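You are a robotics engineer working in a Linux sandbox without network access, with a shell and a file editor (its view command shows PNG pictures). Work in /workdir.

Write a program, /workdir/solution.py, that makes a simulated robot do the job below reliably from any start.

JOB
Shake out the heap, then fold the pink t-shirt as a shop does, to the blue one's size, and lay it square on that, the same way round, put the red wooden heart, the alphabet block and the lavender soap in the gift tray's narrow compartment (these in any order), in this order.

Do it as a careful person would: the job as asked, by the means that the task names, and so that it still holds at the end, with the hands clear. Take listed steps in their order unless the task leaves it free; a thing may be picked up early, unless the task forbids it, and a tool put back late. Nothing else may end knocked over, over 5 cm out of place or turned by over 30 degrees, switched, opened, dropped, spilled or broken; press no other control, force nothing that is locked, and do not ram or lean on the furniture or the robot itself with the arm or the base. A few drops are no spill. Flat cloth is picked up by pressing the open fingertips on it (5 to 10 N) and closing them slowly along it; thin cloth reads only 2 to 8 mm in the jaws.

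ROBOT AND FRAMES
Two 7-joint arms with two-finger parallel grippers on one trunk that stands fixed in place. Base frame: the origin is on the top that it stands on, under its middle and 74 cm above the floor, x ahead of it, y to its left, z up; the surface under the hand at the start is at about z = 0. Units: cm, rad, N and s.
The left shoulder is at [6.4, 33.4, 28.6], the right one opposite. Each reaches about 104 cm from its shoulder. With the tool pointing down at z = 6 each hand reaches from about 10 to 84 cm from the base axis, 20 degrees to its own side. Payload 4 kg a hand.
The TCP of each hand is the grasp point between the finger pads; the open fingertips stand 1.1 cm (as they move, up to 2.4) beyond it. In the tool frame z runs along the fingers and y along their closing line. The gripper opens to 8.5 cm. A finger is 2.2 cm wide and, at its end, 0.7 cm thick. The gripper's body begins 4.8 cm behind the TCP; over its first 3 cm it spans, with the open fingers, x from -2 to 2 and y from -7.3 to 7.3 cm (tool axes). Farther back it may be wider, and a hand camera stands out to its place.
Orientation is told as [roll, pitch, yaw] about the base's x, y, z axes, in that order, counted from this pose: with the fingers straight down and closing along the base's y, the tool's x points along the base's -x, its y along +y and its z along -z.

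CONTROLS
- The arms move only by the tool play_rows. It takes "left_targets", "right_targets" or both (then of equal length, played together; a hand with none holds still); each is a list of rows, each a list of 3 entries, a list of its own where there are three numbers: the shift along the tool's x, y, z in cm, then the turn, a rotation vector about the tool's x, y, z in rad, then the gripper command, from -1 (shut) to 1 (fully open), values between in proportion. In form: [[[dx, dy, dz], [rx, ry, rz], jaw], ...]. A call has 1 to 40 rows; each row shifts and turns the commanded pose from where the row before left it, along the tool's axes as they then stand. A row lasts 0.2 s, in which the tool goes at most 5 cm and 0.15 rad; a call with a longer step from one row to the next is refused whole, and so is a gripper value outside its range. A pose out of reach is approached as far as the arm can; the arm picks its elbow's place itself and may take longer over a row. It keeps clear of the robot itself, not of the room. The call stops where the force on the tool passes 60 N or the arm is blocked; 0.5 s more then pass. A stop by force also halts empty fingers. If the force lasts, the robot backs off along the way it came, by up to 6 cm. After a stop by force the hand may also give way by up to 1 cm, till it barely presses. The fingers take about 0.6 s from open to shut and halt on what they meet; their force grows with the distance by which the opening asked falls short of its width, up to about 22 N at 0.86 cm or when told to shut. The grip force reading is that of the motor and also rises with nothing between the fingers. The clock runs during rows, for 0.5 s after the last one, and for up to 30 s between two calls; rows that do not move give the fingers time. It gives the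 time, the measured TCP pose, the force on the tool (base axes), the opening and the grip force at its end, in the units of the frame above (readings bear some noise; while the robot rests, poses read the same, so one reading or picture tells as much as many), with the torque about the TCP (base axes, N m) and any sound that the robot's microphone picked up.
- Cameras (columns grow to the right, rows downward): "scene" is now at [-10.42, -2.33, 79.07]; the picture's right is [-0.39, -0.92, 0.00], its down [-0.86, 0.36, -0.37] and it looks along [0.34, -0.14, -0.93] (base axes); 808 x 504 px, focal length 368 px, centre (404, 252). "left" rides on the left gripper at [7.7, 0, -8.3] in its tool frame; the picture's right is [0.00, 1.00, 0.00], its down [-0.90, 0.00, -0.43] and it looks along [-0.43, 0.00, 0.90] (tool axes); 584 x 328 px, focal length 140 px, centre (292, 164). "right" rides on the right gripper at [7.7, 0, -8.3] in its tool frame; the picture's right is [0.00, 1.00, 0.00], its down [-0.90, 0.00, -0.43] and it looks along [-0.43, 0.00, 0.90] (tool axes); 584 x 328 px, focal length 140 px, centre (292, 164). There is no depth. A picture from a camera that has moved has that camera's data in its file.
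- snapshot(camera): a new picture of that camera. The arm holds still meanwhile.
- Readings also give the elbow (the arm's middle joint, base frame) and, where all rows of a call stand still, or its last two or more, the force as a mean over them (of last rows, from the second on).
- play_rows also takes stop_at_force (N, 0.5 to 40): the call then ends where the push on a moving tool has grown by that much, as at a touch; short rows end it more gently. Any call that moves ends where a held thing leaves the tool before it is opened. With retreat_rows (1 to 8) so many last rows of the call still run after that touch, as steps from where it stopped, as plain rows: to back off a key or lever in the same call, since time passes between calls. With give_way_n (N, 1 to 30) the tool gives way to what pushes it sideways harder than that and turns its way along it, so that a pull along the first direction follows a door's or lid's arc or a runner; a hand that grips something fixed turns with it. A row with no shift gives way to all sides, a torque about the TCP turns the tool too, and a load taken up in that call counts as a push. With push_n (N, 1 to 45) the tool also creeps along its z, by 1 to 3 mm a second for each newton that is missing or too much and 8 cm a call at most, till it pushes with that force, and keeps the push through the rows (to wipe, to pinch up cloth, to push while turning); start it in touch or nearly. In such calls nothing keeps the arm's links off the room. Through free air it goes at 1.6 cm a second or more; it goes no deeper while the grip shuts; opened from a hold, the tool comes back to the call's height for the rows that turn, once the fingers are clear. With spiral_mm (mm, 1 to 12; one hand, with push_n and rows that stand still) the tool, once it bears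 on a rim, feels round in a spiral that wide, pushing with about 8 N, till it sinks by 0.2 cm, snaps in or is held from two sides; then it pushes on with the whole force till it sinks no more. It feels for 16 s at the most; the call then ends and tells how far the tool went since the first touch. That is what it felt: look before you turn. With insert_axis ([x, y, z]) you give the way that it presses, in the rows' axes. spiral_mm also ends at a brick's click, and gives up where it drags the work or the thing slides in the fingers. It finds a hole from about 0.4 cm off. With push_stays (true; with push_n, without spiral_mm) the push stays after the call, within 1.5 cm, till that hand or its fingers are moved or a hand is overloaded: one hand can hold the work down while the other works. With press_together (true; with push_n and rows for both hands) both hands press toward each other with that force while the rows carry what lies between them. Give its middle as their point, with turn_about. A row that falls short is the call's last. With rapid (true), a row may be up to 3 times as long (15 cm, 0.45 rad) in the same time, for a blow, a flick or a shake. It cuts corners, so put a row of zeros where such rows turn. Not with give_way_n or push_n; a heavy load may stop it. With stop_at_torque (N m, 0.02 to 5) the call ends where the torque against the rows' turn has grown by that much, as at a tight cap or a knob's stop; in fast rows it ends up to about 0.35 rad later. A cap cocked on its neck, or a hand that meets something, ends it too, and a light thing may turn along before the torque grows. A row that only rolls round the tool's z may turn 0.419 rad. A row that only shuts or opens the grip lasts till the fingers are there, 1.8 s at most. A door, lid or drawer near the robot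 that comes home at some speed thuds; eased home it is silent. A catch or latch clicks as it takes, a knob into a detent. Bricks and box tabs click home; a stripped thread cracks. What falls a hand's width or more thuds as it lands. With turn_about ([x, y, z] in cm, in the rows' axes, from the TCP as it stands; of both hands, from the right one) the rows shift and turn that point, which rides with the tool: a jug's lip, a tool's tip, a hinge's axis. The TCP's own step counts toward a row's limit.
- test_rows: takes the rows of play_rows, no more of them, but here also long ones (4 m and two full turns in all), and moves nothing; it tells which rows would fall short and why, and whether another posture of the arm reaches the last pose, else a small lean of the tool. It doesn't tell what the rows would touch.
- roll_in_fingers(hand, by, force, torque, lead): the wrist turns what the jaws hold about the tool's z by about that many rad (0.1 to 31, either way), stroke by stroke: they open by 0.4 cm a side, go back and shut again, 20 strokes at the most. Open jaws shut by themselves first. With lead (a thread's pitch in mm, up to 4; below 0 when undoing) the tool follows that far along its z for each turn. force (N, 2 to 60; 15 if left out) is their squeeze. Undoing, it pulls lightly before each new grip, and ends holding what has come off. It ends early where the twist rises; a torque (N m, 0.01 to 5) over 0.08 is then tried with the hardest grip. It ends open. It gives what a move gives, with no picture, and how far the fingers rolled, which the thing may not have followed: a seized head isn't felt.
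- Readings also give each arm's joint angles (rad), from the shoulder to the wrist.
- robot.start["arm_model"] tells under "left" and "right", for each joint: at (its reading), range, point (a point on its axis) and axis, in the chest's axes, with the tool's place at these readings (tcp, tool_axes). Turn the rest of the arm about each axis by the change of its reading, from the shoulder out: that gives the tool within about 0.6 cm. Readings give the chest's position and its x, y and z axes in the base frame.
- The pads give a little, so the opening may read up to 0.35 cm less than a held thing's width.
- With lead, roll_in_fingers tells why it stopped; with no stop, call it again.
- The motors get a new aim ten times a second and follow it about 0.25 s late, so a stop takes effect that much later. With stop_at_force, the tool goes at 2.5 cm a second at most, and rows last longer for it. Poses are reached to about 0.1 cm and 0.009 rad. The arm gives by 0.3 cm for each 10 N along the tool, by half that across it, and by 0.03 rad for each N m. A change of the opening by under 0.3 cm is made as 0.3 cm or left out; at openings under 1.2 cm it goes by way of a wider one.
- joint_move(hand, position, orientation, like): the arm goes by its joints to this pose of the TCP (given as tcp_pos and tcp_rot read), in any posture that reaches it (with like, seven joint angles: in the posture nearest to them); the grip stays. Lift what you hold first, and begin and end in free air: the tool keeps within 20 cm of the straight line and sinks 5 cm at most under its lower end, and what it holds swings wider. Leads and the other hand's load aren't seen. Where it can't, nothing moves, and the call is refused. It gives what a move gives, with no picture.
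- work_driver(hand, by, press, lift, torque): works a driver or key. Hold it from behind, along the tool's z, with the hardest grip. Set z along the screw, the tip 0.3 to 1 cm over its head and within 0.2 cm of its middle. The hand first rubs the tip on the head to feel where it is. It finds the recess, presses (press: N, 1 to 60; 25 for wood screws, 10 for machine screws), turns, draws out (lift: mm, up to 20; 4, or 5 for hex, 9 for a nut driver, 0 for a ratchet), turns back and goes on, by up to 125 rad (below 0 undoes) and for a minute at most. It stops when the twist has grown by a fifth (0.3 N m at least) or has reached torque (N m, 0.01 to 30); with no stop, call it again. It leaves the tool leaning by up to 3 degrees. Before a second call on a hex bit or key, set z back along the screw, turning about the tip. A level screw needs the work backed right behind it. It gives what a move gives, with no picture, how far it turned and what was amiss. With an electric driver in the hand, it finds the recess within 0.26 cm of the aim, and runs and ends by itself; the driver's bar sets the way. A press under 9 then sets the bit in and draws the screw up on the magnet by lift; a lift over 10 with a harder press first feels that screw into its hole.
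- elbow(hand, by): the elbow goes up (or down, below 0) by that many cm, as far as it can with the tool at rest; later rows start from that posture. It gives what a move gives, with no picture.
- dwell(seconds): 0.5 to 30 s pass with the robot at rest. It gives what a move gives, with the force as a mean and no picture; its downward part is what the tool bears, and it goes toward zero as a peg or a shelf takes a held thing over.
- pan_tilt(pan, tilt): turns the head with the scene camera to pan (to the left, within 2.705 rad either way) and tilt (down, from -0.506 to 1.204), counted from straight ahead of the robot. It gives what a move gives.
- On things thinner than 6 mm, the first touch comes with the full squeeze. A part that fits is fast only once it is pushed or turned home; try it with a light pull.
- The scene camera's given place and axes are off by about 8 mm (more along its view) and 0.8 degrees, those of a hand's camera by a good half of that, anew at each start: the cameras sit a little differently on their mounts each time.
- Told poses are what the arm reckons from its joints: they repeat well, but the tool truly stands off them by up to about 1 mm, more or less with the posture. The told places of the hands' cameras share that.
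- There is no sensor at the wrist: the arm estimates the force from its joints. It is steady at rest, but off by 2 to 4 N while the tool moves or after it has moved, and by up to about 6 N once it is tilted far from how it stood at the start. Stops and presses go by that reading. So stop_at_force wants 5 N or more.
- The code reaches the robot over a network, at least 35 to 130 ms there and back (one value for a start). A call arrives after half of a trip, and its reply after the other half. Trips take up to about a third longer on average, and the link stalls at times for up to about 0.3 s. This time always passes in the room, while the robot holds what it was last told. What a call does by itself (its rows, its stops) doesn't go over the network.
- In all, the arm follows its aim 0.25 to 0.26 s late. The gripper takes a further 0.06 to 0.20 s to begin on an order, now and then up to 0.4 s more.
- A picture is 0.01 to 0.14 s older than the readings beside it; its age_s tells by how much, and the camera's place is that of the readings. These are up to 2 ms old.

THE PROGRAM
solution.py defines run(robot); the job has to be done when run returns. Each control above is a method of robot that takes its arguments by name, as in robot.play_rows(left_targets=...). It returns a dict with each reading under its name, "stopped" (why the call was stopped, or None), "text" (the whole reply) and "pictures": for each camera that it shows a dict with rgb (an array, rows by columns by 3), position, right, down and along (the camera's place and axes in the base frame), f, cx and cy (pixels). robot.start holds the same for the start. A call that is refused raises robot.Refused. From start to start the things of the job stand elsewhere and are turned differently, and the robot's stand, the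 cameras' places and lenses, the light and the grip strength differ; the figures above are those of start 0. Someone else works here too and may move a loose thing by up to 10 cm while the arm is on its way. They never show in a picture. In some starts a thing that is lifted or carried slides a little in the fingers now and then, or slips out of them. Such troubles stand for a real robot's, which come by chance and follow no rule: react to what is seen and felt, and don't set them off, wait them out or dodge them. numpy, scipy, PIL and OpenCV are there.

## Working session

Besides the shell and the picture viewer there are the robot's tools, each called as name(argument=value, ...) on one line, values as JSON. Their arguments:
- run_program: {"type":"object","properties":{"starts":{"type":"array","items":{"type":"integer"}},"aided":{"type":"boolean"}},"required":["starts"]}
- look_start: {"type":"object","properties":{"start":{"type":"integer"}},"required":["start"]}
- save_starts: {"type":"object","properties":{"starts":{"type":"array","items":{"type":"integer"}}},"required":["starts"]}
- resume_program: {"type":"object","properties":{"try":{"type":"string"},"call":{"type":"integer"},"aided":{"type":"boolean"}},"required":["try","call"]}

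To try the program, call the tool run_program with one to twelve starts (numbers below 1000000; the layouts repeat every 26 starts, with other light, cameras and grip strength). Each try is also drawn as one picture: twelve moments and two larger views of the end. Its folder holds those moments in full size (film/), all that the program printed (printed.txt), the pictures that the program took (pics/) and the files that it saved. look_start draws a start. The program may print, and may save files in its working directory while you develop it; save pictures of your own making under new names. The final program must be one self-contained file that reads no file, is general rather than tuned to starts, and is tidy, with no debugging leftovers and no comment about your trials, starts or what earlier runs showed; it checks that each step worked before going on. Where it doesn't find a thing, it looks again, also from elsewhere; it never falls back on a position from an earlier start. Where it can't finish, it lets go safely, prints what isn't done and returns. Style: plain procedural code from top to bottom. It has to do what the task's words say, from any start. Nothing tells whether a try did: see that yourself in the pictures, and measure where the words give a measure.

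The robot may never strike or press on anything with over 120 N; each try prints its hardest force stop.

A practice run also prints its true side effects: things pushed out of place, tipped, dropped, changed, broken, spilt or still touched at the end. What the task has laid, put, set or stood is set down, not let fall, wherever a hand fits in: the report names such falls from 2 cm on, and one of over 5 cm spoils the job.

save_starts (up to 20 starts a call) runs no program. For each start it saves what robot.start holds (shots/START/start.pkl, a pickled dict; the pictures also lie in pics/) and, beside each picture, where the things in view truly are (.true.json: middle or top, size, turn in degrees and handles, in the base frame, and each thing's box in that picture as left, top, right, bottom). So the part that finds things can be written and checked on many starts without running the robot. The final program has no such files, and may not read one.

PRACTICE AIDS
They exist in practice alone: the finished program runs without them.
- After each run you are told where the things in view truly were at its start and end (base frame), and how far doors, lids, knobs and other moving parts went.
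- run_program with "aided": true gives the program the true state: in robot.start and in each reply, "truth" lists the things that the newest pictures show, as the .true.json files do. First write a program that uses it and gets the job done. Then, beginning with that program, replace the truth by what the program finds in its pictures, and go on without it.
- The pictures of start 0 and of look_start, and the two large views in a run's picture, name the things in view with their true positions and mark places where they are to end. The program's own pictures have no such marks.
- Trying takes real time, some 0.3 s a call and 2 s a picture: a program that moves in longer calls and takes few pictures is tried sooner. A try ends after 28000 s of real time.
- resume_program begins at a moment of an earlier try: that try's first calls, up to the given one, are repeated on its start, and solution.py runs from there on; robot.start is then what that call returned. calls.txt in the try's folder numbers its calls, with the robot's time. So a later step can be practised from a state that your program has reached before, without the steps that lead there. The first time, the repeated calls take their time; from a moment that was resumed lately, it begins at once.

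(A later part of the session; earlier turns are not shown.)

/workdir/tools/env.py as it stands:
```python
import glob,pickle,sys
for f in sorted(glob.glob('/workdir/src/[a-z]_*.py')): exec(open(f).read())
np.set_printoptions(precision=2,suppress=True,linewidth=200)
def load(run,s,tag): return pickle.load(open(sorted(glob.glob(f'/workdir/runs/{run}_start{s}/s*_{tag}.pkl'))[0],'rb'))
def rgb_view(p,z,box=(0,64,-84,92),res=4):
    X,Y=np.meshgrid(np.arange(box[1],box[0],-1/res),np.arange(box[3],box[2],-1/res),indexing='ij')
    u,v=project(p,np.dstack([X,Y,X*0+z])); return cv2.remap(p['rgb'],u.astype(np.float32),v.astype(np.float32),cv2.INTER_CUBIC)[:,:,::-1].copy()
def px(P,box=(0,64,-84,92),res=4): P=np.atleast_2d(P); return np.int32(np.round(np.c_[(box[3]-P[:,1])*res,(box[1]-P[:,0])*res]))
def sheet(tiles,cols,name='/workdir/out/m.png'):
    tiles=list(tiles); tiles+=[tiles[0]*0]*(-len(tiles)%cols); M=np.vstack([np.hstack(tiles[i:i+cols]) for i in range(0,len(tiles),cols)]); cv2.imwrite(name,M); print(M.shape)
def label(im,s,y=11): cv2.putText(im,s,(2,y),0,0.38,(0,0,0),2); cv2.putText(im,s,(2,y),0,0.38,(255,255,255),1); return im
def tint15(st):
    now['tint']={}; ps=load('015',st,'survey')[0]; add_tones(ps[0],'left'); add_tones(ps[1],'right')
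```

```bash
cd /workdir; for s in 28 31 34 36 42; do echo == $s; grep -nE "search|near|item|took|set down|tray|board|TROUBLE put|TROUBLE mak" runs/024_start$s/log.txt | cut -c1-230 | sed -E "s/\{'name'.*'(middle|top)': (\[[^]]*\]).*/TRUE \2/" | tail -42; done
```

```text
== 28
106:[394 761] near block [ 31.7 -27.9   0.4] {'name': 'alphabet block', 'centre': [26.9, -36.5, 2.6], 'size': [3.6, 3.6, 3.6], 'yaw': -79.0, 'tilt': 0, 'foot_top_z': [0.8, 4.4]}
107:[394 761] TROUBLE putting the bloc the block is not where it was
109:[400 770] search block [ 27.  -36.7] [ 26.1 -36.6   0.2] 0.16 {'name': 'alphabet block', 'centre': [26.9, -36.5, 2.6], 'size': [3.6, 3.6, 3.6], 'yaw': -79.0, 'tilt': 0, 'foot_top_z': [0.8, 4.4]}
110:[400 770] item block left [ 26.1 -36.6   1.5   1.8   0.    0.    0. ] [25.4 19.8  1.5  3.4  0.   0.   0. ] 0.09
111:[402 774] tray [38.4 16.3  0.2] 0.13 TRUE [27.0, 14.0, 0.5]
112:[402 774] item block left [ 26.1 -36.6   1.5   1.8   0.    0.    0. ] [25.4 19.7  1.5  3.4  0.   0.   0. ] 0.09
113:[405 782] near block [ 31.8 -28.2   0.1] {'name': 'alphabet block', 'centre': [26.9, -36.5, 2.6], 'size': [3.6, 3.6, 3.6], 'yaw': -79.0, 'tilt': 0, 'foot_top_z': [0.8, 4.4]}
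114:[405 782] TROUBLE putting the bloc the block is not where it was
116:[411 791] search block [ 27.  -36.7] [ 26.1 -36.5   0.2] 0.16 {'name': 'alphabet block', 'centre': [26.9, -36.5, 2.6], 'size': [3.6, 3.6, 3.6], 'yaw': -79.0, 'tilt': 0, 'foot_top_z': [0.8, 4.4]}
117:[411 791] item block left [ 26.1 -36.5   1.5   1.8   0.    0.    0. ] [25.4 19.7  1.5  3.4  0.   0.   0. ] 0.09
118:[413 794] tray [38.4 16.3  0.2] 0.12 TRUE [27.0, 14.0, 0.5]
119:[413 794] item block left [ 26.1 -36.5   1.5   1.8   0.    0.    0. ] [25.4 19.8  1.5  3.4  0.   0.   0. ] 0.09
120:[416 801] near block [ 31.9 -28.    0.3] {'name': 'alphabet block', 'centre': [26.9, -36.5, 2.6], 'size': [3.6, 3.6, 3.6], 'yaw': -79.0, 'tilt': 0, 'foot_top_z': [0.8, 4.4]}
121:[416 801] TROUBLE putting the bloc the block is not where it was
123:[422 810] search block [ 27.  -36.7] [ 26.1 -36.5   0.2] 0.16 {'name': 'alphabet block', 'centre': [26.9, -36.5, 2.6], 'size': [3.6, 3.6, 3.6], 'yaw': -79.0, 'tilt': 0, 'foot_top_z': [0.8, 4.4]}
124:[422 810] item block left [ 26.1 -36.5   1.5   1.8   0.    0.    0. ] [25.4 19.8  1.5  3.4  0.   0.   0. ] 0.09
125:[424 814] tray [38.4 16.3  0.2] 0.13 TRUE [27.0, 14.0, 0.5]
126:[424 814] item block left [ 26.1 -36.5   1.5   1.8   0.    0.    0. ] [25.4 19.8  1.5  3.4  0.   0.   0. ] 0.09
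127:[427 822] near block [ 31.8 -27.8   0.4] {'name': 'alphabet block', 'centre': [26.9, -36.5, 2.6], 'size': [3.6, 3.6, 3.6], 'yaw': -79.0, 'tilt': 0, 'foot_top_z': [0.8, 4.4]}
128:[427 822] TROUBLE putting the bloc the block is not where it was
130:[433 831] search block [ 27.  -36.7] [ 26.1 -36.5   0.2] 0.16 {'name': 'alphabet block', 'centre': [26.9, -36.5, 2.6], 'size': [3.6, 3.6, 3.6], 'yaw': -79.0, 'tilt': 0, 'foot_top_z': [0.8, 4.4]}
131:[433 831] item block left [ 26.1 -36.5   1.5   1.8   0.    0.    0. ] [25.4 19.8  1.5  3.4  0.   0.   0. ] 0.09
132:[435 834] tray [38.4 16.3  0.2] 0.13 TRUE [27.0, 14.0, 0.5]
133:[435 834] item block left [ 26.1 -36.5   1.5   1.8   0.    0.    0. ] [25.4 19.8  1.5  3.4  0.   0.   0. ] 0.09
134:[438 842] near block [ 31.5 -28.1   0.5] {'name': 'alphabet block', 'centre': [26.9, -36.5, 2.6], 'size': [3.6, 3.6, 3.6], 'yaw': -79.0, 'tilt': 0, 'foot_top_z': [0.8, 4.4]}
135:[438 842] TROUBLE putting the bloc the block is not where it was
137:[444 852] search soap [ 27.  -36.7] [ 33.3 -35.9   0. ] 0.11 {'name': 'lavender soap', 'centre': [34.5, -35.8, 1.9], 'size': [5.0, 3.6, 2.2], 'yaw': -90.0, 'tilt': 0, 'foot_top_z': [0.8, 3.0]}
138:[444 852] item soap right [ 33.3 -35.9   1.5   1.6   0.    0.    0. ] [26.9 13.6  1.5  3.4  0.   0.   0. ] 0.05
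139:[446 856] tray [38.1 16.8  0.2] 0.08 TRUE [27.0, 14.0, 0.5]
140:[446 856] item soap right [ 33.3 -35.9   1.5   1.6   0.    0.    0. ] [26.6 14.   1.5  3.4  0.   0.   0. ] 0.05
141:[449 861] near soap [ 34.5 -35.1   0. ] {'name': 'lavender soap', 'centre': [34.5, -35.8, 1.9], 'size': [5.0, 3.6, 2.2], 'yaw': -90.0, 'tilt': 0, 'foot_top_z': [0.8, 3.0]}
142:[452 868] took l:[40.  41.1 30. ] F[-1.9 -0.1  0.4] o3.96 g0.0 r:[ 34.5 -35.2   1. ] F[ 1.9 -0.9 -0.8] o3.6 g21.6
143:[456 877] set down l:[40.  41.1 30. ] F[-1.9 -0.1  0.5] o3.96 g0.0 r:[26.6 14.   0.7] F[ 0.8 -0.9  2.7] o3.6 g22.2
144:[459 883] search soap [26.6 14. ] [27.3 13.8  1.8] 0.11 {'name': 'lavender soap', 'centre': [27.2, 14.2, 1.6], 'size': [5.0, 3.6, 2.2], 'yaw': 14.0, 'tilt': 0, 'foot_top_z': [0.5, 2.7]}
145:[461 887] search heart [ 27.  -36.7] [ 19.  -37.2   0. ] 0.11 {'name': 'red wooden heart', 'centre': [19.2, -37.1, 1.7], 'size': [4.7, 4.0, 1.8], 'yaw': -85.0, 'tilt': 0, 'foot_top_z': [0.8, 2.6]}
146:[461 887] item heart left [ 19.  -37.2   1.5   1.6   0.    0.    0. ] [28.1  7.8  1.5  3.4  0.   0.   0. ] 0.17
147:[463 890] tray [38.4 16.4  0.2] 0.13 TRUE [27.0, 14.0, 0.5]
148:[463 890] item heart left [ 19.  -37.2   1.5   1.6   0.    0.    0. ] [28.4  7.4  1.5  3.4  0.   0.   0. ] 0.17
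149:[466 898] near heart [ 19.1 -37.1   0.1] {'name': 'red wooden heart', 'centre': [19.2, -37.1, 1.7], 'size': [4.7, 4.0, 1.8], 'yaw': -85.0, 'tilt': 0, 'foot_top_z': [0.8, 2.6]}
150:[469 909] took l:[ 19.2 -37.1   1.4] F[-2.2 -2.5  0.4] o4.0 g19.1 r:[ 40.1 -64.1  30.3] F[0.6 0.4 0.3] o4.0 g0.1
151:[473 918] set down l:[28.4  7.4  1.6] F[-2.2 -1.7 -0.4] o4.0 g19.4 r:[ 40.1 -64.1  30.3] F[0.9 0.5 0.5] o4.0 g0.0
152:[476 925] search heart [28.4  7.4] [28.6  7.4  1.6] 0.11 {'name': 'red wooden heart', 'centre': [28.6, 7.5, 1.4], 'size': [4.7, 4.0, 1.8], 'yaw': 15.0, 'tilt': 0, 'foot_top_z': [0.5, 2.3]}
== 31
159:[495 850] search soap [35.3 -5.8] None 0.19 {'name': 'lavender soap', 'centre': [44.3, -19.1, 1.9], 'size': [5.0, 3.6, 2.2], 'yaw': -88.0, 'tilt': 0, 'foot_top_z': [0.8, 3.0]}
160:[497 853] search soap [ 39.  -33.5] None 0.19 {'name': 'lavender soap', 'centre': [44.3, -19.1, 1.9], 'size': [5.0, 3.6, 2.2], 'yaw': -88.0, 'tilt': 0, 'foot_top_z': [0.8, 3.0]}
161:[499 856] search soap [33.9  3. ] None 0.19 {'name': 'lavender soap', 'centre': [44.3, -19.1, 1.9], 'size': [5.0, 3.6, 2.2], 'yaw': -88.0, 'tilt': 0, 'foot_top_z': [0.8, 3.0]}
162:[499 856] TROUBLE putting the soap the soap is not in sight
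164:[505 862] search soap [ 37.2 -19.6] None 0.19 {'name': 'lavender soap', 'centre': [44.3, -19.1, 1.9], 'size': [5.0, 3.6, 2.2], 'yaw': -88.0, 'tilt': 0, 'foot_top_z': [0.8, 3.0]}
165:[507 865] search soap [ 47.1 -18.3] None 0.19 {'name': 'lavender soap', 'centre': [44.3, -19.1, 1.9], 'size': [5.0, 3.6, 2.2], 'yaw': -88.0, 'tilt': 0, 'foot_top_z': [0.8, 3.0]}
166:[509 867] search soap [ 27.3 -21. ] None 0.19 {'name': 'lavender soap', 'centre': [44.3, -19.1, 1.9], 'size': [5.0, 3.6, 2.2], 'yaw': -88.0, 'tilt': 0, 'foot_top_z': [0.8, 3.0]}
167:[511 871] search soap [21.7 39.6] None 0.19 {'name': 'lavender soap', 'centre': [44.3, -19.1, 1.9], 'size': [5.0, 3.6, 2.2], 'yaw': -88.0, 'tilt': 0, 'foot_top_z': [0.8, 3.0]}
168:[513 873] search soap [26.9 19.9] None 0.19 {'name': 'lavender soap', 'centre': [44.3, -19.1, 1.9], 'size': [5.0, 3.6, 2.2], 'yaw': -88.0, 'tilt': 0, 'foot_top_z': [0.8, 3.0]}
169:[515 875] search soap [32.   0.1] None 0.19 {'name': 'lavender soap', 'centre': [44.3, -19.1, 1.9], 'size': [5.0, 3.6, 2.2], 'yaw': -88.0, 'tilt': 0, 'foot_top_z': [0.8, 3.0]}
170:[517 878] search soap [35.3 -5.8] None 0.19 {'name': 'lavender soap', 'centre': [44.3, -19.1, 1.9], 'size': [5.0, 3.6, 2.2], 'yaw': -88.0, 'tilt': 0, 'foot_top_z': [0.8, 3.0]}
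171:[519 881] search soap [ 39.  -33.5] None 0.19 {'name': 'lavender soap', 'centre': [44.3, -19.1, 1.9], 'size': [5.0, 3.6, 2.2], 'yaw': -88.0, 'tilt': 0, 'foot_top_z': [0.8, 3.0]}
172:[521 884] search soap [33.9  3. ] None 0.19 {'name': 'lavender soap', 'centre': [44.3, -19.1, 1.9], 'size': [5.0, 3.6, 2.2], 'yaw': -88.0, 'tilt': 0, 'foot_top_z': [0.8, 3.0]}
173:[521 884] TROUBLE putting the soap the soap is not in sight
175:[527 891] search soap [ 37.2 -19.6] None 0.19 {'name': 'lavender soap', 'centre': [44.3, -19.1, 1.9], 'size': [5.0, 3.6, 2.2], 'yaw': -88.0, 'tilt': 0, 'foot_top_z': [0.8, 3.0]}
176:[529 893] search soap [ 47.1 -18.3] None 0.19 {'name': 'lavender soap', 'centre': [44.3, -19.1, 1.9], 'size': [5.0, 3.6, 2.2], 'yaw': -88.0, 'tilt': 0, 'foot_top_z': [0.8, 3.0]}
177:[531 896] search soap [ 27.3 -21. ] None 0.19 {'name': 'lavender soap', 'centre': [44.3, -19.1, 1.9], 'size': [5.0, 3.6, 2.2], 'yaw': -88.0, 'tilt': 0, 'foot_top_z': [0.8, 3.0]}
178:[533 899] search soap [21.7 39.6] None 0.19 {'name': 'lavender soap', 'centre': [44.3, -19.1, 1.9], 'size': [5.0, 3.6, 2.2], 'yaw': -88.0, 'tilt': 0, 'foot_top_z': [0.8, 3.0]}
179:[535 901] search soap [26.9 19.9] None 0.19 {'name': 'lavender soap', 'centre': [44.3, -19.1, 1.9], 'size': [5.0, 3.6, 2.2], 'yaw': -88.0, 'tilt': 0, 'foot_top_z': [0.8, 3.0]}
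180:[537 904] search soap [32.   0.1] None 0.19 {'name': 'lavender soap', 'centre': [44.3, -19.1, 1.9], 'size': [5.0, 3.6, 2.2], 'yaw': -88.0, 'tilt': 0, 'foot_top_z': [0.8, 3.0]}
181:[539 907] search soap [35.3 -5.8] None 0.19 {'name': 'lavender soap', 'centre': [44.3, -19.1, 1.9], 'size': [5.0, 3.6, 2.2], 'yaw': -88.0, 'tilt': 0, 'foot_top_z': [0.8, 3.0]}
182:[541 910] search soap [ 39.  -33.5] None 0.19 {'name': 'lavender soap', 'centre': [44.3, -19.1, 1.9], 'size': [5.0, 3.6, 2.2], 'yaw': -88.0, 'tilt': 0, 'foot_top_z': [0.8, 3.0]}
183:[543 913] search soap [33.9  3. ] None 0.19 {'name': 'lavender soap', 'centre': [44.3, -19.1, 1.9], 'size': [5.0, 3.6, 2.2], 'yaw': -88.0, 'tilt': 0, 'foot_top_z': [0.8, 3.0]}
184:[543 913] TROUBLE putting the soap the soap is not in sight
186:[549 920] search soap [ 37.2 -19.6] None 0.19 {'name': 'lavender soap', 'centre': [44.3, -19.1, 1.9], 'size': [5.0, 3.6, 2.2], 'yaw': -88.0, 'tilt': 0, 'foot_top_z': [0.8, 3.0]}
187:[551 921] search soap [ 47.1 -18.3] None 0.19 {'name': 'lavender soap', 'centre': [44.3, -19.1, 1.9], 'size': [5.0, 3.6, 2.2], 'yaw': -88.0, 'tilt': 0, 'foot_top_z': [0.8, 3.0]}
188:[553 923] search soap [ 27.3 -21. ] None 0.19 {'name': 'lavender soap', 'centre': [44.3, -19.1, 1.9], 'size': [5.0, 3.6, 2.2], 'yaw': -88.0, 'tilt': 0, 'foot_top_z': [0.8, 3.0]}
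189:[555 926] search soap [21.7 39.6] None 0.19 {'name': 'lavender soap', 'centre': [44.3, -19.1, 1.9], 'size': [5.0, 3.6, 2.2], 'yaw': -88.0, 'tilt': 0, 'foot_top_z': [0.8, 3.0]}
190:[557 928] search soap [26.9 19.9] None 0.19 {'name': 'lavender soap', 'centre': [44.3, -19.1, 1.9], 'size': [5.0, 3.6, 2.2], 'yaw': -88.0, 'tilt': 0, 'foot_top_z': [0.8, 3.0]}
191:[559 930] search soap [32.   0.1] None 0.19 {'name': 'lavender soap', 'centre': [44.3, -19.1, 1.9], 'size': [5.0, 3.6, 2.2], 'yaw': -88.0, 'tilt': 0, 'foot_top_z': [0.8, 3.0]}
192:[561 933] search soap [35.3 -5.8] None 0.19 {'name': 'lavender soap', 'centre': [44.3, -19.1, 1.9], 'size': [5.0, 3.6, 2.2], 'yaw': -88.0, 'tilt': 0, 'foot_top_z': [0.8, 3.0]}
193:[563 936] search soap [ 39.  -33.5] None 0.19 {'name': 'lavender soap', 'centre': [44.3, -19.1, 1.9], 'size': [5.0, 3.6, 2.2], 'yaw': -88.0, 'tilt': 0, 'foot_top_z': [0.8, 3.0]}
194:[565 939] search soap [33.9  3. ] None 0.19 {'name': 'lavender soap', 'centre': [44.3, -19.1, 1.9], 'size': [5.0, 3.6, 2.2], 'yaw': -88.0, 'tilt': 0, 'foot_top_z': [0.8, 3.0]}
195:[565 939] TROUBLE putting the soap the soap is not in sight
197:[571 945] search heart [ 37.2 -19.6] [ 29.5 -20.7   0. ] 0.19 {'name': 'red wooden heart', 'centre': [29.0, -20.9, 1.7], 'size': [4.7, 4.0, 1.8], 'yaw': -83.0, 'tilt': 0, 'foot_top_z': [0.8, 2.6]}
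198:[571 945] item heart right [ 29.5 -20.7   1.5   4.7   0.    0.    0. ] [23.6 33.5  1.5  3.4  0.   0.   0. ] 0.04
199:[573 950] tray [33.6 43.2  0.3] 0.14 TRUE [21.9, 39.2, 0.5]
200:[573 950] item heart right [ 29.5 -20.7   1.5   4.7   0.    0.    0. ] [24.4 33.4  1.5  3.5  0.   0.   0. ] 0.04
201:[576 958] near heart [ 29.1 -20.7   0. ] {'name': 'red wooden heart', 'centre': [29.0, -20.9, 1.7], 'size': [4.7, 4.0, 1.8], 'yaw': -83.0, 'tilt': 0, 'foot_top_z': [0.8, 2.6]}
202:[579 963] took l:[40.  60.5 30. ] F[-0.8  0.  -2.1] o4.0 g0.0 r:[ 29.2 -20.6   1. ] F[ 3.   0.8 -0.3] o4.04 g20.1
203:[583 973] set down l:[40.  60.5 30. ] F[-0.8  0.  -2.2] o4.0 g0.0 r:[24.4 33.5  0.7] F[3.  0.1 1.8] o4.04 g19.4
204:[586 980] search heart [24.4 33.4] [24.3 33.2  1.6] 0.19 {'name': 'red wooden heart', 'centre': [24.1, 33.3, 1.4], 'size': [4.7, 4.0, 1.8], 'yaw': -158.0, 'tilt': 0, 'foot_top_z': [0.5, 2.3]}
== 34
125:[488 900] search soap [33.2 32. ] None 0.1 {'name': 'lavender soap', 'centre': [42.3, -0.9, 1.9], 'size': [5.0, 3.6, 2.2], 'yaw': 14.0, 'tilt': 0, 'foot_top_z': [0.8, 3.0]}
126:[490 902] search soap [39.5 11.5] None 0.1 {'name': 'lavender soap', 'centre': [42.3, -0.9, 1.9], 'size': [5.0, 3.6, 2.2], 'yaw': 14.0, 'tilt': 0, 'foot_top_z': [0.8, 3.0]}
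127:[492 904] search soap [ 32.5 -13.7] None 0.1 {'name': 'lavender soap', 'centre': [42.3, -0.9, 1.9], 'size': [5.0, 3.6, 2.2], 'yaw': 14.0, 'tilt': 0, 'foot_top_z': [0.8, 3.0]}
128:[494 907] search soap [59.  -4.5] None 0.1 {'name': 'lavender soap', 'centre': [42.3, -0.9, 1.9], 'size': [5.0, 3.6, 2.2], 'yaw': 14.0, 'tilt': 0, 'foot_top_z': [0.8, 3.0]}
129:[496 910] search soap [34.  11.8] None 0.1 {'name': 'lavender soap', 'centre': [42.3, -0.9, 1.9], 'size': [5.0, 3.6, 2.2], 'yaw': 14.0, 'tilt': 0, 'foot_top_z': [0.8, 3.0]}
130:[496 910] TROUBLE putting the soap the soap is not in sight
132:[502 919] search soap [45.7 -9.1] None 0.1 {'name': 'lavender soap', 'centre': [42.3, -0.9, 1.9], 'size': [5.0, 3.6, 2.2], 'yaw': 14.0, 'tilt': 0, 'foot_top_z': [0.8, 3.0]}
133:[504 922] search soap [42.5  0.4] None 0.1 {'name': 'lavender soap', 'centre': [42.3, -0.9, 1.9], 'size': [5.0, 3.6, 2.2], 'yaw': 14.0, 'tilt': 0, 'foot_top_z': [0.8, 3.0]}
134:[506 924] search soap [ 49.  -18.5] None 0.1 {'name': 'lavender soap', 'centre': [42.3, -0.9, 1.9], 'size': [5.0, 3.6, 2.2], 'yaw': 14.0, 'tilt': 0, 'foot_top_z': [0.8, 3.0]}
135:[508 928] search soap [26.9 52.6] None 0.1 {'name': 'lavender soap', 'centre': [42.3, -0.9, 1.9], 'size': [5.0, 3.6, 2.2], 'yaw': 14.0, 'tilt': 0, 'foot_top_z': [0.8, 3.0]}
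136:[510 931] search soap [33.2 32. ] None 0.1 {'name': 'lavender soap', 'centre': [42.3, -0.9, 1.9], 'size': [5.0, 3.6, 2.2], 'yaw': 14.0, 'tilt': 0, 'foot_top_z': [0.8, 3.0]}
137:[512 933] search soap [39.5 11.5] None 0.1 {'name': 'lavender soap', 'centre': [42.3, -0.9, 1.9], 'size': [5.0, 3.6, 2.2], 'yaw': 14.0, 'tilt': 0, 'foot_top_z': [0.8, 3.0]}
138:[514 936] search soap [ 32.5 -13.7] None 0.1 {'name': 'lavender soap', 'centre': [42.3, -0.9, 1.9], 'size': [5.0, 3.6, 2.2], 'yaw': 14.0, 'tilt': 0, 'foot_top_z': [0.8, 3.0]}
139:[516 938] search soap [59.  -4.5] None 0.1 {'name': 'lavender soap', 'centre': [42.3, -0.9, 1.9], 'size': [5.0, 3.6, 2.2], 'yaw': 14.0, 'tilt': 0, 'foot_top_z': [0.8, 3.0]}
140:[518 940] search soap [34.  11.8] None 0.1 {'name': 'lavender soap', 'centre': [42.3, -0.9, 1.9], 'size': [5.0, 3.6, 2.2], 'yaw': 14.0, 'tilt': 0, 'foot_top_z': [0.8, 3.0]}
141:[518 940] TROUBLE putting the soap the soap is not in sight
143:[524 947] search soap [45.7 -9.1] None 0.1 {'name': 'lavender soap', 'centre': [42.3, -0.9, 1.9], 'size': [5.0, 3.6, 2.2], 'yaw': 14.0, 'tilt': 0, 'foot_top_z': [0.8, 3.0]}
144:[526 950] search soap [42.5  0.4] None 0.1 {'name': 'lavender soap', 'centre': [42.3, -0.9, 1.9], 'size': [5.0, 3.6, 2.2], 'yaw': 14.0, 'tilt': 0, 'foot_top_z': [0.8, 3.0]}
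145:[528 953] search soap [ 49.  -18.5] [43.8 -0.9  1.9] 0.1 {'name': 'lavender soap', 'centre': [42.3, -0.9, 1.9], 'size': [5.0, 3.6, 2.2], 'yaw': 14.0, 'tilt': 0, 'foot_top_z': [0.8, 3.0]}
146:[528 953] item soap left [43.8 -0.9  1.5  3.4  0.   0.   0. ] [26.9 52.6  1.5  3.   0.   0.   0. ] 0.04
147:[530 956] tray [38.6 51.1 -0.1] 0.09 TRUE [26.7, 53.0, 0.5]
148:[530 956] item soap left [43.8 -0.9  1.5  3.4  0.   0.   0. ] [26.9 52.6  1.5  3.   0.   0.   0. ] 0.04
149:[533 963] near soap None {'name': 'lavender soap', 'centre': [42.3, -0.9, 1.9], 'size': [5.0, 3.6, 2.2], 'yaw': 14.0, 'tilt': 0, 'foot_top_z': [0.8, 3.0]}
150:[533 963] TROUBLE putting the soap the soap is not where it was
152:[539 972] search soap [45.7 -9.1] None 0.1 {'name': 'lavender soap', 'centre': [42.3, -0.9, 1.9], 'size': [5.0, 3.6, 2.2], 'yaw': 14.0, 'tilt': 0, 'foot_top_z': [0.8, 3.0]}
153:[541 975] search soap [42.5  0.4] None 0.1 {'name': 'lavender soap', 'centre': [42.3, -0.9, 1.9], 'size': [5.0, 3.6, 2.2], 'yaw': 14.0, 'tilt': 0, 'foot_top_z': [0.8, 3.0]}
154:[543 978] search soap [ 49.  -18.5] None 0.1 {'name': 'lavender soap', 'centre': [42.3, -0.9, 1.9], 'size': [5.0, 3.6, 2.2], 'yaw': 14.0, 'tilt': 0, 'foot_top_z': [0.8, 3.0]}
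155:[545 982] search soap [26.9 52.6] None 0.1 {'name': 'lavender soap', 'centre': [42.3, -0.9, 1.9], 'size': [5.0, 3.6, 2.2], 'yaw': 14.0, 'tilt': 0, 'foot_top_z': [0.8, 3.0]}
156:[547 985] search soap [33.2 32. ] None 0.1 {'name': 'lavender soap', 'centre': [42.3, -0.9, 1.9], 'size': [5.0, 3.6, 2.2], 'yaw': 14.0, 'tilt': 0, 'foot_top_z': [0.8, 3.0]}
157:[549 987] search soap [39.5 11.5] None 0.1 {'name': 'lavender soap', 'centre': [42.3, -0.9, 1.9], 'size': [5.0, 3.6, 2.2], 'yaw': 14.0, 'tilt': 0, 'foot_top_z': [0.8, 3.0]}
158:[551 990] search soap [ 32.5 -13.7] None 0.1 {'name': 'lavender soap', 'centre': [42.3, -0.9, 1.9], 'size': [5.0, 3.6, 2.2], 'yaw': 14.0, 'tilt': 0, 'foot_top_z': [0.8, 3.0]}
159:[553 993] search soap [59.  -4.5] None 0.1 {'name': 'lavender soap', 'centre': [42.3, -0.9, 1.9], 'size': [5.0, 3.6, 2.2], 'yaw': 14.0, 'tilt': 0, 'foot_top_z': [0.8, 3.0]}
160:[555 996] search soap [34.  11.8] None 0.1 {'name': 'lavender soap', 'centre': [42.3, -0.9, 1.9], 'size': [5.0, 3.6, 2.2], 'yaw': 14.0, 'tilt': 0, 'foot_top_z': [0.8, 3.0]}
161:[555 996] TROUBLE putting the soap the soap is not in sight
163:[561 1004] search heart [45.7 -9.1] [ 47.6 -14.9   1.6] 0.1 {'name': 'red wooden heart', 'centre': [47.4, -15.4, 1.7], 'size': [4.7, 4.0, 1.8], 'yaw': 19.0, 'tilt': 0, 'foot_top_z': [0.8, 2.6]}
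164:[561 1004] item heart left [ 47.6 -14.9   1.5   3.1   0.    0.    0. ] [26.  46.3  1.5  3.   0.   0.   0. ] 0.06
165:[563 1007] tray [38.6 51.1 -0.1] 0.09 TRUE [26.7, 53.0, 0.5]
166:[563 1007] item heart left [ 47.6 -14.9   1.5   3.1   0.    0.    0. ] [26.1 46.3  1.5  3.   0.   0.   0. ] 0.06
167:[566 1016] near heart [ 47.4 -15.1   1.9] {'name': 'red wooden heart', 'centre': [47.4, -15.4, 1.7], 'size': [4.7, 4.0, 1.8], 'yaw': 19.0, 'tilt': 0, 'foot_top_z': [0.8, 2.6]}
168:[569 1022] took l:[ 47.4 -15.1   1.1] F[-0.6  1.2  2.2] o4.25 g26.9 r:[ 40.1 -41.8  30.1] F[-0.6  0.7  0.6] o4.06 g0.0
169:[573 1033] set down l:[26.1 46.3  0.8] F[-0.9  0.9  3.1] o4.25 g26.6 r:[ 40.1 -41.8  30.1] F[-0.5  0.7  0.6] o4.06 g0.1
170:[576 1040] search heart [26.1 46.3] [25.7 46.5  1.6] 0.1 {'name': 'red wooden heart', 'centre': [26.0, 46.1, 1.4], 'size': [4.7, 4.0, 1.8], 'yaw': 11.0, 'tilt': 0, 'foot_top_z': [0.5, 2.3]}
== 36
206:[585 1062] tray None 0.03 TRUE [31.0, 48.4, 0.5]
207:[585 1062] TROUBLE putting the hear the tray is not in sight
209:[591 1072] search heart [ 27.1 -25.6] [ 33.1 -19.4   0. ] 0.15 {'name': 'red wooden heart', 'centre': [33.5, -19.1, 1.7], 'size': [4.7, 4.0, 1.8], 'yaw': 137.0, 'tilt': 0, 'foot_top_z': [0.8, 2.6]}
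210:[591 1072] item heart right [ 33.1 -19.4   1.5   4.7   0.    0.    0. ] [20.5 23.3  1.5  3.   0.   0.   0. ] 0.05
211:[593 1076] tray None 0.03 TRUE [31.0, 48.4, 0.5]
212:[595 1078] tray None 0.03 TRUE [31.0, 48.4, 0.5]
213:[595 1078] TROUBLE putting the hear the tray is not in sight
215:[601 1087] search heart [ 27.1 -25.6] [ 33.1 -19.4   0. ] 0.15 {'name': 'red wooden heart', 'centre': [33.5, -19.1, 1.7], 'size': [4.7, 4.0, 1.8], 'yaw': 137.0, 'tilt': 0, 'foot_top_z': [0.8, 2.6]}
216:[601 1087] item heart right [ 33.1 -19.4   1.5   4.7   0.    0.    0. ] [20.5 23.3  1.5  3.   0.   0.   0. ] 0.05
217:[603 1091] tray None 0.03 TRUE [31.0, 48.4, 0.5]
218:[605 1094] tray None 0.03 TRUE [31.0, 48.4, 0.5]
219:[605 1094] TROUBLE putting the hear the tray is not in sight
221:[611 1103] search heart [ 27.1 -25.6] [ 33.1 -19.4   0. ] 0.15 {'name': 'red wooden heart', 'centre': [33.5, -19.1, 1.7], 'size': [4.7, 4.0, 1.8], 'yaw': 137.0, 'tilt': 0, 'foot_top_z': [0.8, 2.6]}
222:[611 1103] item heart right [ 33.1 -19.4   1.5   4.7   0.    0.    0. ] [20.5 23.3  1.5  3.   0.   0.   0. ] 0.05
223:[613 1107] tray None 0.03 TRUE [31.0, 48.4, 0.5]
224:[615 1110] tray None 0.03 TRUE [31.0, 48.4, 0.5]
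225:[615 1110] TROUBLE putting the hear the tray is not in sight
227:[621 1119] search heart [ 27.1 -25.6] [ 33.1 -19.4   0. ] 0.15 {'name': 'red wooden heart', 'centre': [33.5, -19.1, 1.7], 'size': [4.7, 4.0, 1.8], 'yaw': 137.0, 'tilt': 0, 'foot_top_z': [0.8, 2.6]}
228:[621 1119] item heart right [ 33.1 -19.4   1.5   4.7   0.    0.    0. ] [20.5 23.3  1.5  3.   0.   0.   0. ] 0.05
229:[623 1123] tray None 0.03 TRUE [31.0, 48.4, 0.5]
230:[625 1125] tray None 0.03 TRUE [31.0, 48.4, 0.5]
231:[625 1125] TROUBLE putting the hear the tray is not in sight
233:[631 1134] search heart [ 27.1 -25.6] [ 33.1 -19.4   0. ] 0.15 {'name': 'red wooden heart', 'centre': [33.5, -19.1, 1.7], 'size': [4.7, 4.0, 1.8], 'yaw': 137.0, 'tilt': 0, 'foot_top_z': [0.8, 2.6]}
234:[631 1134] item heart right [ 33.1 -19.4   1.5   4.7   0.    0.    0. ] [20.5 23.3  1.5  3.   0.   0.   0. ] 0.05
235:[633 1139] tray None 0.03 TRUE [31.0, 48.4, 0.5]
236:[635 1141] tray None 0.03 TRUE [31.0, 48.4, 0.5]
237:[635 1141] TROUBLE putting the hear the tray is not in sight
239:[641 1150] search heart [ 27.1 -25.6] [ 33.1 -19.4   0. ] 0.15 {'name': 'red wooden heart', 'centre': [33.5, -19.1, 1.7], 'size': [4.7, 4.0, 1.8], 'yaw': 137.0, 'tilt': 0, 'foot_top_z': [0.8, 2.6]}
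240:[641 1150] item heart right [ 33.1 -19.4   1.5   4.7   0.    0.    0. ] [20.5 23.3  1.5  3.   0.   0.   0. ] 0.05
241:[643 1155] tray None 0.03 TRUE [31.0, 48.4, 0.5]
242:[645 1157] tray None 0.03 TRUE [31.0, 48.4, 0.5]
243:[645 1157] TROUBLE putting the hear the tray is not in sight
245:[651 1166] search heart [ 27.1 -25.6] [ 33.1 -19.4   0. ] 0.15 {'name': 'red wooden heart', 'centre': [33.5, -19.1, 1.7], 'size': [4.7, 4.0, 1.8], 'yaw': 137.0, 'tilt': 0, 'foot_top_z': [0.8, 2.6]}
246:[651 1166] item heart right [ 33.1 -19.4   1.5   4.7   0.    0.    0. ] [20.5 23.3  1.5  3.   0.   0.   0. ] 0.05
247:[653 1170] tray None 0.03 TRUE [31.0, 48.4, 0.5]
248:[655 1173] tray None 0.03 TRUE [31.0, 48.4, 0.5]
249:[655 1173] TROUBLE putting the hear the tray is not in sight
251:[661 1183] search heart [ 27.1 -25.6] [ 33.1 -19.4   0. ] 0.15 {'name': 'red wooden heart', 'centre': [33.5, -19.1, 1.7], 'size': [4.7, 4.0, 1.8], 'yaw': 137.0, 'tilt': 0, 'foot_top_z': [0.8, 2.6]}
252:[661 1183] item heart right [ 33.1 -19.4   1.5   4.7   0.    0.    0. ] [20.5 23.3  1.5  3.   0.   0.   0. ] 0.05
253:[663 1187] tray None 0.03 TRUE [31.0, 48.4, 0.5]
254:[665 1189] tray None 0.03 TRUE [31.0, 48.4, 0.5]
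255:[665 1189] TROUBLE putting the hear the tray is not in sight
== 42
181:[706 1030] item soap right [ 30.9 -16.6   1.5   3.8   0.    0.    0. ] [25.6 23.7  1.5  3.3  0.   0.   0. ] 0.02
182:[709 1035] near soap None {'name': 'lavender soap', 'centre': [31.4, -16.2, 1.9], 'size': [5.0, 3.6, 2.2], 'yaw': 50.0, 'tilt': 0, 'foot_top_z': [0.8, 3.0]}
183:[709 1035] TROUBLE putting the soap the soap is not where it was
185:[715 1045] search soap [ 37.6 -20.1] None 0.14 {'name': 'lavender soap', 'centre': [31.4, -16.2, 1.9], 'size': [5.0, 3.6, 2.2], 'yaw': 50.0, 'tilt': 0, 'foot_top_z': [0.8, 3.0]}
186:[717 1047] search soap [ 45.8 -25.8] None 0.14 {'name': 'lavender soap', 'centre': [31.4, -16.2, 1.9], 'size': [5.0, 3.6, 2.2], 'yaw': 50.0, 'tilt': 0, 'foot_top_z': [0.8, 3.0]}
187:[719 1050] search soap [ 29.4 -14.3] None 0.14 {'name': 'lavender soap', 'centre': [31.4, -16.2, 1.9], 'size': [5.0, 3.6, 2.2], 'yaw': 50.0, 'tilt': 0, 'foot_top_z': [0.8, 3.0]}
188:[721 1052] search soap [25.6 23.7] None 0.14 {'name': 'lavender soap', 'centre': [31.4, -16.2, 1.9], 'size': [5.0, 3.6, 2.2], 'yaw': 50.0, 'tilt': 0, 'foot_top_z': [0.8, 3.0]}
189:[723 1054] search soap [29.6  9.1] None 0.14 {'name': 'lavender soap', 'centre': [31.4, -16.2, 1.9], 'size': [5.0, 3.6, 2.2], 'yaw': 50.0, 'tilt': 0, 'foot_top_z': [0.8, 3.0]}
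190:[725 1056] search soap [33.6 -5.5] None 0.14 {'name': 'lavender soap', 'centre': [31.4, -16.2, 1.9], 'size': [5.0, 3.6, 2.2], 'yaw': 50.0, 'tilt': 0, 'foot_top_z': [0.8, 3.0]}
191:[727 1058] search soap [45.6 -8.6] None 0.14 {'name': 'lavender soap', 'centre': [31.4, -16.2, 1.9], 'size': [5.0, 3.6, 2.2], 'yaw': 50.0, 'tilt': 0, 'foot_top_z': [0.8, 3.0]}
192:[729 1062] search soap [ 29.5 -31.5] None 0.14 {'name': 'lavender soap', 'centre': [31.4, -16.2, 1.9], 'size': [5.0, 3.6, 2.2], 'yaw': 50.0, 'tilt': 0, 'foot_top_z': [0.8, 3.0]}
193:[731 1064] search soap [36.  -6.7] [ 30.8 -16.7   2.2] 0.14 {'name': 'lavender soap', 'centre': [31.4, -16.2, 1.9], 'size': [5.0, 3.6, 2.2], 'yaw': 50.0, 'tilt': 0, 'foot_top_z': [0.8, 3.0]}
194:[731 1064] item soap right [ 30.8 -16.7   1.5   3.8   0.    0.    0. ] [25.6 23.7  1.5  3.3  0.   0.   0. ] 0.02
195:[733 1068] tray [37.2 25.3  0.1] 0.13 TRUE [26.0, 23.9, 0.5]
196:[733 1068] item soap right [ 30.8 -16.7   1.5   3.8   0.    0.    0. ] [25.5 23.7  1.5  3.3  0.   0.   0. ] 0.02
197:[736 1074] near soap None {'name': 'lavender soap', 'centre': [31.4, -16.2, 1.9], 'size': [5.0, 3.6, 2.2], 'yaw': 50.0, 'tilt': 0, 'foot_top_z': [0.8, 3.0]}
198:[736 1074] TROUBLE putting the soap the soap is not where it was
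200:[742 1082] search soap [ 37.6 -20.1] None 0.14 {'name': 'lavender soap', 'centre': [31.4, -16.2, 1.9], 'size': [5.0, 3.6, 2.2], 'yaw': 50.0, 'tilt': 0, 'foot_top_z': [0.8, 3.0]}
201:[744 1084] search soap [ 45.8 -25.8] None 0.14 {'name': 'lavender soap', 'centre': [31.4, -16.2, 1.9], 'size': [5.0, 3.6, 2.2], 'yaw': 50.0, 'tilt': 0, 'foot_top_z': [0.8, 3.0]}
202:[746 1087] search soap [ 29.4 -14.3] None 0.14 {'name': 'lavender soap', 'centre': [31.4, -16.2, 1.9], 'size': [5.0, 3.6, 2.2], 'yaw': 50.0, 'tilt': 0, 'foot_top_z': [0.8, 3.0]}
203:[748 1089] search soap [25.5 23.7] None 0.14 {'name': 'lavender soap', 'centre': [31.4, -16.2, 1.9], 'size': [5.0, 3.6, 2.2], 'yaw': 50.0, 'tilt': 0, 'foot_top_z': [0.8, 3.0]}
204:[750 1091] search soap [29.5  9.1] None 0.14 {'name': 'lavender soap', 'centre': [31.4, -16.2, 1.9], 'size': [5.0, 3.6, 2.2], 'yaw': 50.0, 'tilt': 0, 'foot_top_z': [0.8, 3.0]}
205:[752 1093] search soap [33.5 -5.5] None 0.14 {'name': 'lavender soap', 'centre': [31.4, -16.2, 1.9], 'size': [5.0, 3.6, 2.2], 'yaw': 50.0, 'tilt': 0, 'foot_top_z': [0.8, 3.0]}
206:[754 1095] search soap [45.6 -8.6] None 0.14 {'name': 'lavender soap', 'centre': [31.4, -16.2, 1.9], 'size': [5.0, 3.6, 2.2], 'yaw': 50.0, 'tilt': 0, 'foot_top_z': [0.8, 3.0]}
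207:[756 1097] search soap [ 29.5 -31.5] None 0.14 {'name': 'lavender soap', 'centre': [31.4, -16.2, 1.9], 'size': [5.0, 3.6, 2.2], 'yaw': 50.0, 'tilt': 0, 'foot_top_z': [0.8, 3.0]}
208:[758 1100] search soap [36.  -6.7] [ 30.7 -16.7   2.2] 0.14 {'name': 'lavender soap', 'centre': [31.4, -16.2, 1.9], 'size': [5.0, 3.6, 2.2], 'yaw': 50.0, 'tilt': 0, 'foot_top_z': [0.8, 3.0]}
209:[758 1100] item soap right [ 30.7 -16.7   1.5   3.8   0.    0.    0. ] [25.5 23.7  1.5  3.3  0.   0.   0. ] 0.02
210:[760 1102] tray [37.2 25.3  0.1] 0.12 TRUE [26.0, 23.9, 0.5]
211:[760 1102] item soap right [ 30.7 -16.7   1.5   3.8   0.    0.    0. ] [25.5 23.7  1.5  3.3  0.   0.   0. ] 0.02
212:[763 1107] near soap None {'name': 'lavender soap', 'centre': [31.4, -16.2, 1.9], 'size': [5.0, 3.6, 2.2], 'yaw': 50.0, 'tilt': 0, 'foot_top_z': [0.8, 3.0]}
213:[763 1107] TROUBLE putting the soap the soap is not where it was
215:[769 1115] search heart [ 37.6 -20.1] [ 43.7 -24.7  -0.6] 0.14 {'name': 'red wooden heart', 'centre': [44.4, -24.9, 1.7], 'size': [4.7, 4.0, 1.8], 'yaw': 55.0, 'tilt': 0, 'foot_top_z': [0.8, 2.6]}
216:[769 1115] item heart right [ 43.7 -24.7   1.5   4.1   0.    0.    0. ] [26.4 17.4  1.5  3.3  0.   0.   0. ] 0.04
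217:[771 1119] tray [37.2 25.3  0.1] 0.12 TRUE [26.0, 23.9, 0.5]
218:[771 1119] item heart right [ 43.7 -24.7   1.5   4.1   0.    0.    0. ] [26.4 17.4  1.5  3.3  0.   0.   0. ] 0.04
219:[774 1124] near heart [ 43.9 -25.2  -0.8] {'name': 'red wooden heart', 'centre': [44.4, -24.9, 1.7], 'size': [4.7, 4.0, 1.8], 'yaw': 55.0, 'tilt': 0, 'foot_top_z': [0.8, 2.6]}
220:[777 1130] took l:[40.  44.4 30. ] F[ 0.3  1.4 -0.3] o4.18 g0.1 r:[ 44.  -25.2   1. ] F[ 0.1 -0.2  1.3] o3.85 g27.5
222:[779 1136] TROUBLE putting the hear stopped in row 21 (right hand): the held thing left the tool; the commanded pose is now the measured one
224:[785 1145] search heart [ 37.6 -20.1] None 0.14 {'name': 'red wooden heart', 'centre': [28.6, 18.3, 1.4], 'size': [4.7, 4.0, 1.8], 'yaw': 74.0, 'tilt': 0, 'foot_top_z': [0.5, 2.3]}
225:[787 1147] search heart [ 45.8 -25.8] None 0.14 {'name': 'red wooden heart', 'centre': [28.6, 18.3, 1.4], 'size': [4.7, 4.0, 1.8], 'yaw': 74.0, 'tilt': 0, 'foot_top_z': [0.5, 2.3]}
226:[789 1150] search heart [ 29.4 -14.3] None 0.14 {'name': 'red wooden heart', 'centre': [28.6, 18.3, 1.4], 'size': [4.7, 4.0, 1.8], 'yaw': 74.0, 'tilt': 0, 'foot_top_z': [0.5, 2.3]}
227:[791 1153] search heart [25.5 23.7] [27.9 19.   0. ] 0.14 {'name': 'red wooden heart', 'centre': [28.6, 18.3, 1.4], 'size': [4.7, 4.0, 1.8], 'yaw': 74.0, 'tilt': 0, 'foot_top_z': [0.5, 2.3]}
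```

```bash
cd /workdir; python3 tools/pv.py 024 28:394 28:400 31:505 31:507 34:502 34:504 34:533 42:709 42:715 42:719 42:731 42:736; grep -nE "board|TROUBLE putting the boar" runs/024_start42/log.txt | cut -c1-110 | head -20; grep -nE -A7 "item block" runs/024_start36/log.txt | cut -c1-200 | head -12
```

```text
(520, 1860, 3)
5:[22 59] board [ 40.2 -21.8  -0.6] {'name': 'small green board', 'centre': [40.7, -21.7, 0.4], 'size': [10.0,
7:[30 72] board [ 37.7 -19.9  -0.6] {'name': 'small green board', 'centre': [38.1, -19.8, 0.4], 'size': [10.0,
8:[32 73] board [ 37.8 -19.9  -0.6] {'name': 'small green board', 'centre': [38.1, -19.8, 0.4], 'size': [10.0,
10:[40 88] board [ 28.9 -32.5  -0.6] {'name': 'small green board', 'centre': [29.2, -32.5, 0.4], 'size': [10.0
63:[328 618] board [ 28.8 -32.5  -0.6] {'name': 'small green board', 'centre': [29.2, -32.5, 0.4], 'size': [10
65:[340 642] TROUBLE putting the boar the board is not in sight
67:[350 651] TROUBLE putting the boar the board is not in sight
69:[360 661] TROUBLE putting the boar the board is not in sight
71:[370 669] TROUBLE putting the boar the board is not in sight
73:[380 678] TROUBLE putting the boar the board is not in sight
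75:[390 686] TROUBLE putting the boar the board is not in sight
77:[400 695] TROUBLE putting the boar the board is not in sight
79:[410 704] TROUBLE putting the boar the board is not in sight
81:[420 713] TROUBLE putting the boar the board is not in sight
83:[430 721] TROUBLE putting the boar the board is not in sight
85:[440 730] TROUBLE putting the boar the board is not in sight
87:[450 739] TROUBLE putting the boar the board is not in sight
89:[460 748] TROUBLE putting the boar the board is not in sight
91:[470 756] TROUBLE putting the boar the board is not in sight
93:[480 765] TROUBLE putting the boar the board is not in sight
88:[380 735] item block right [ 27.8 -24.9   1.5   4.    0.    0.    0. ] [23.6 36.8  1.5  2.9  0.   0.   0. ] 0.81
89-[382 740] tray [33.2 27.6 -0.2] 0.1 {'name': "gift tray's narrow compartment", 'top': [22.1, 30.0, 0.5], 'size': [22.0, 7.4], 'yaw': 81.0}
90:[382 740] item block right [ 27.8 -24.9   1.5   4.    0.    0.    0. ] [22.7 35.9  1.5  3.   0.   0.   0. ] 0.09
91-[385 745] near block [ 28.2 -25.4   0.9] {'name': 'alphabet block', 'centre': [28.1, -24.7, 2.6], 'size': [3.6, 3.6, 3.6], 'yaw': 143.0, 'tilt': 0, 'foot_top_z': [0.8, 4.4]}
92-[388 751] took l:[40.  62.9 30. ] F[ 1.5 -1.   0.6] o4.05 g0.0 r:[ 28.2 -25.4   1.2] F[-0.4  0.4  2.6] o3.59 g30.6
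93-[396 767] set down l:[40.  62.9 30. ] F[ 1.6 -0.7  0.6] o4.05 g0.1 r:[23.7 35.8  2.2] F[-2.4 -0.2  0.2] o3.59 g30.9
94-[399 774] search block [22.7 35.9] [24.5 35.8  1.5] 0.15 {'name': 'alphabet block', 'centre': [24.5, 35.7, 1.8], 'size': [3.6, 3.6, 3.6], 'yaw': 80.0, 'tilt': 0, 'foot_top_z': [0.0, 3.6]}
95-[401 777] search soap [ 27.1 -25.6] [ 22.3 -30.7   0.7] 0.15 {'name': 'lavender soap', 'centre': [23.0, -30.2, 1.9], 'size': [5.0, 3.6, 2.2], 'yaw': 132.0, 'tilt': 0, 'foot_top_z': [0.8, 3.0]}
96-[401 777] item soap right [ 22.3 -30.7   1.5   2.3   0.    0.    0. ] [21.6 29.6  1.5  3.   0.   0.   0. ] 0.19
97-[403 782] tray None 0.04 {'name': "gift tray's narrow compartment", 'top': [31.0, 48.4, 0.5], 'size': [22.0, 7.4], 'yaw': 51.0}
```

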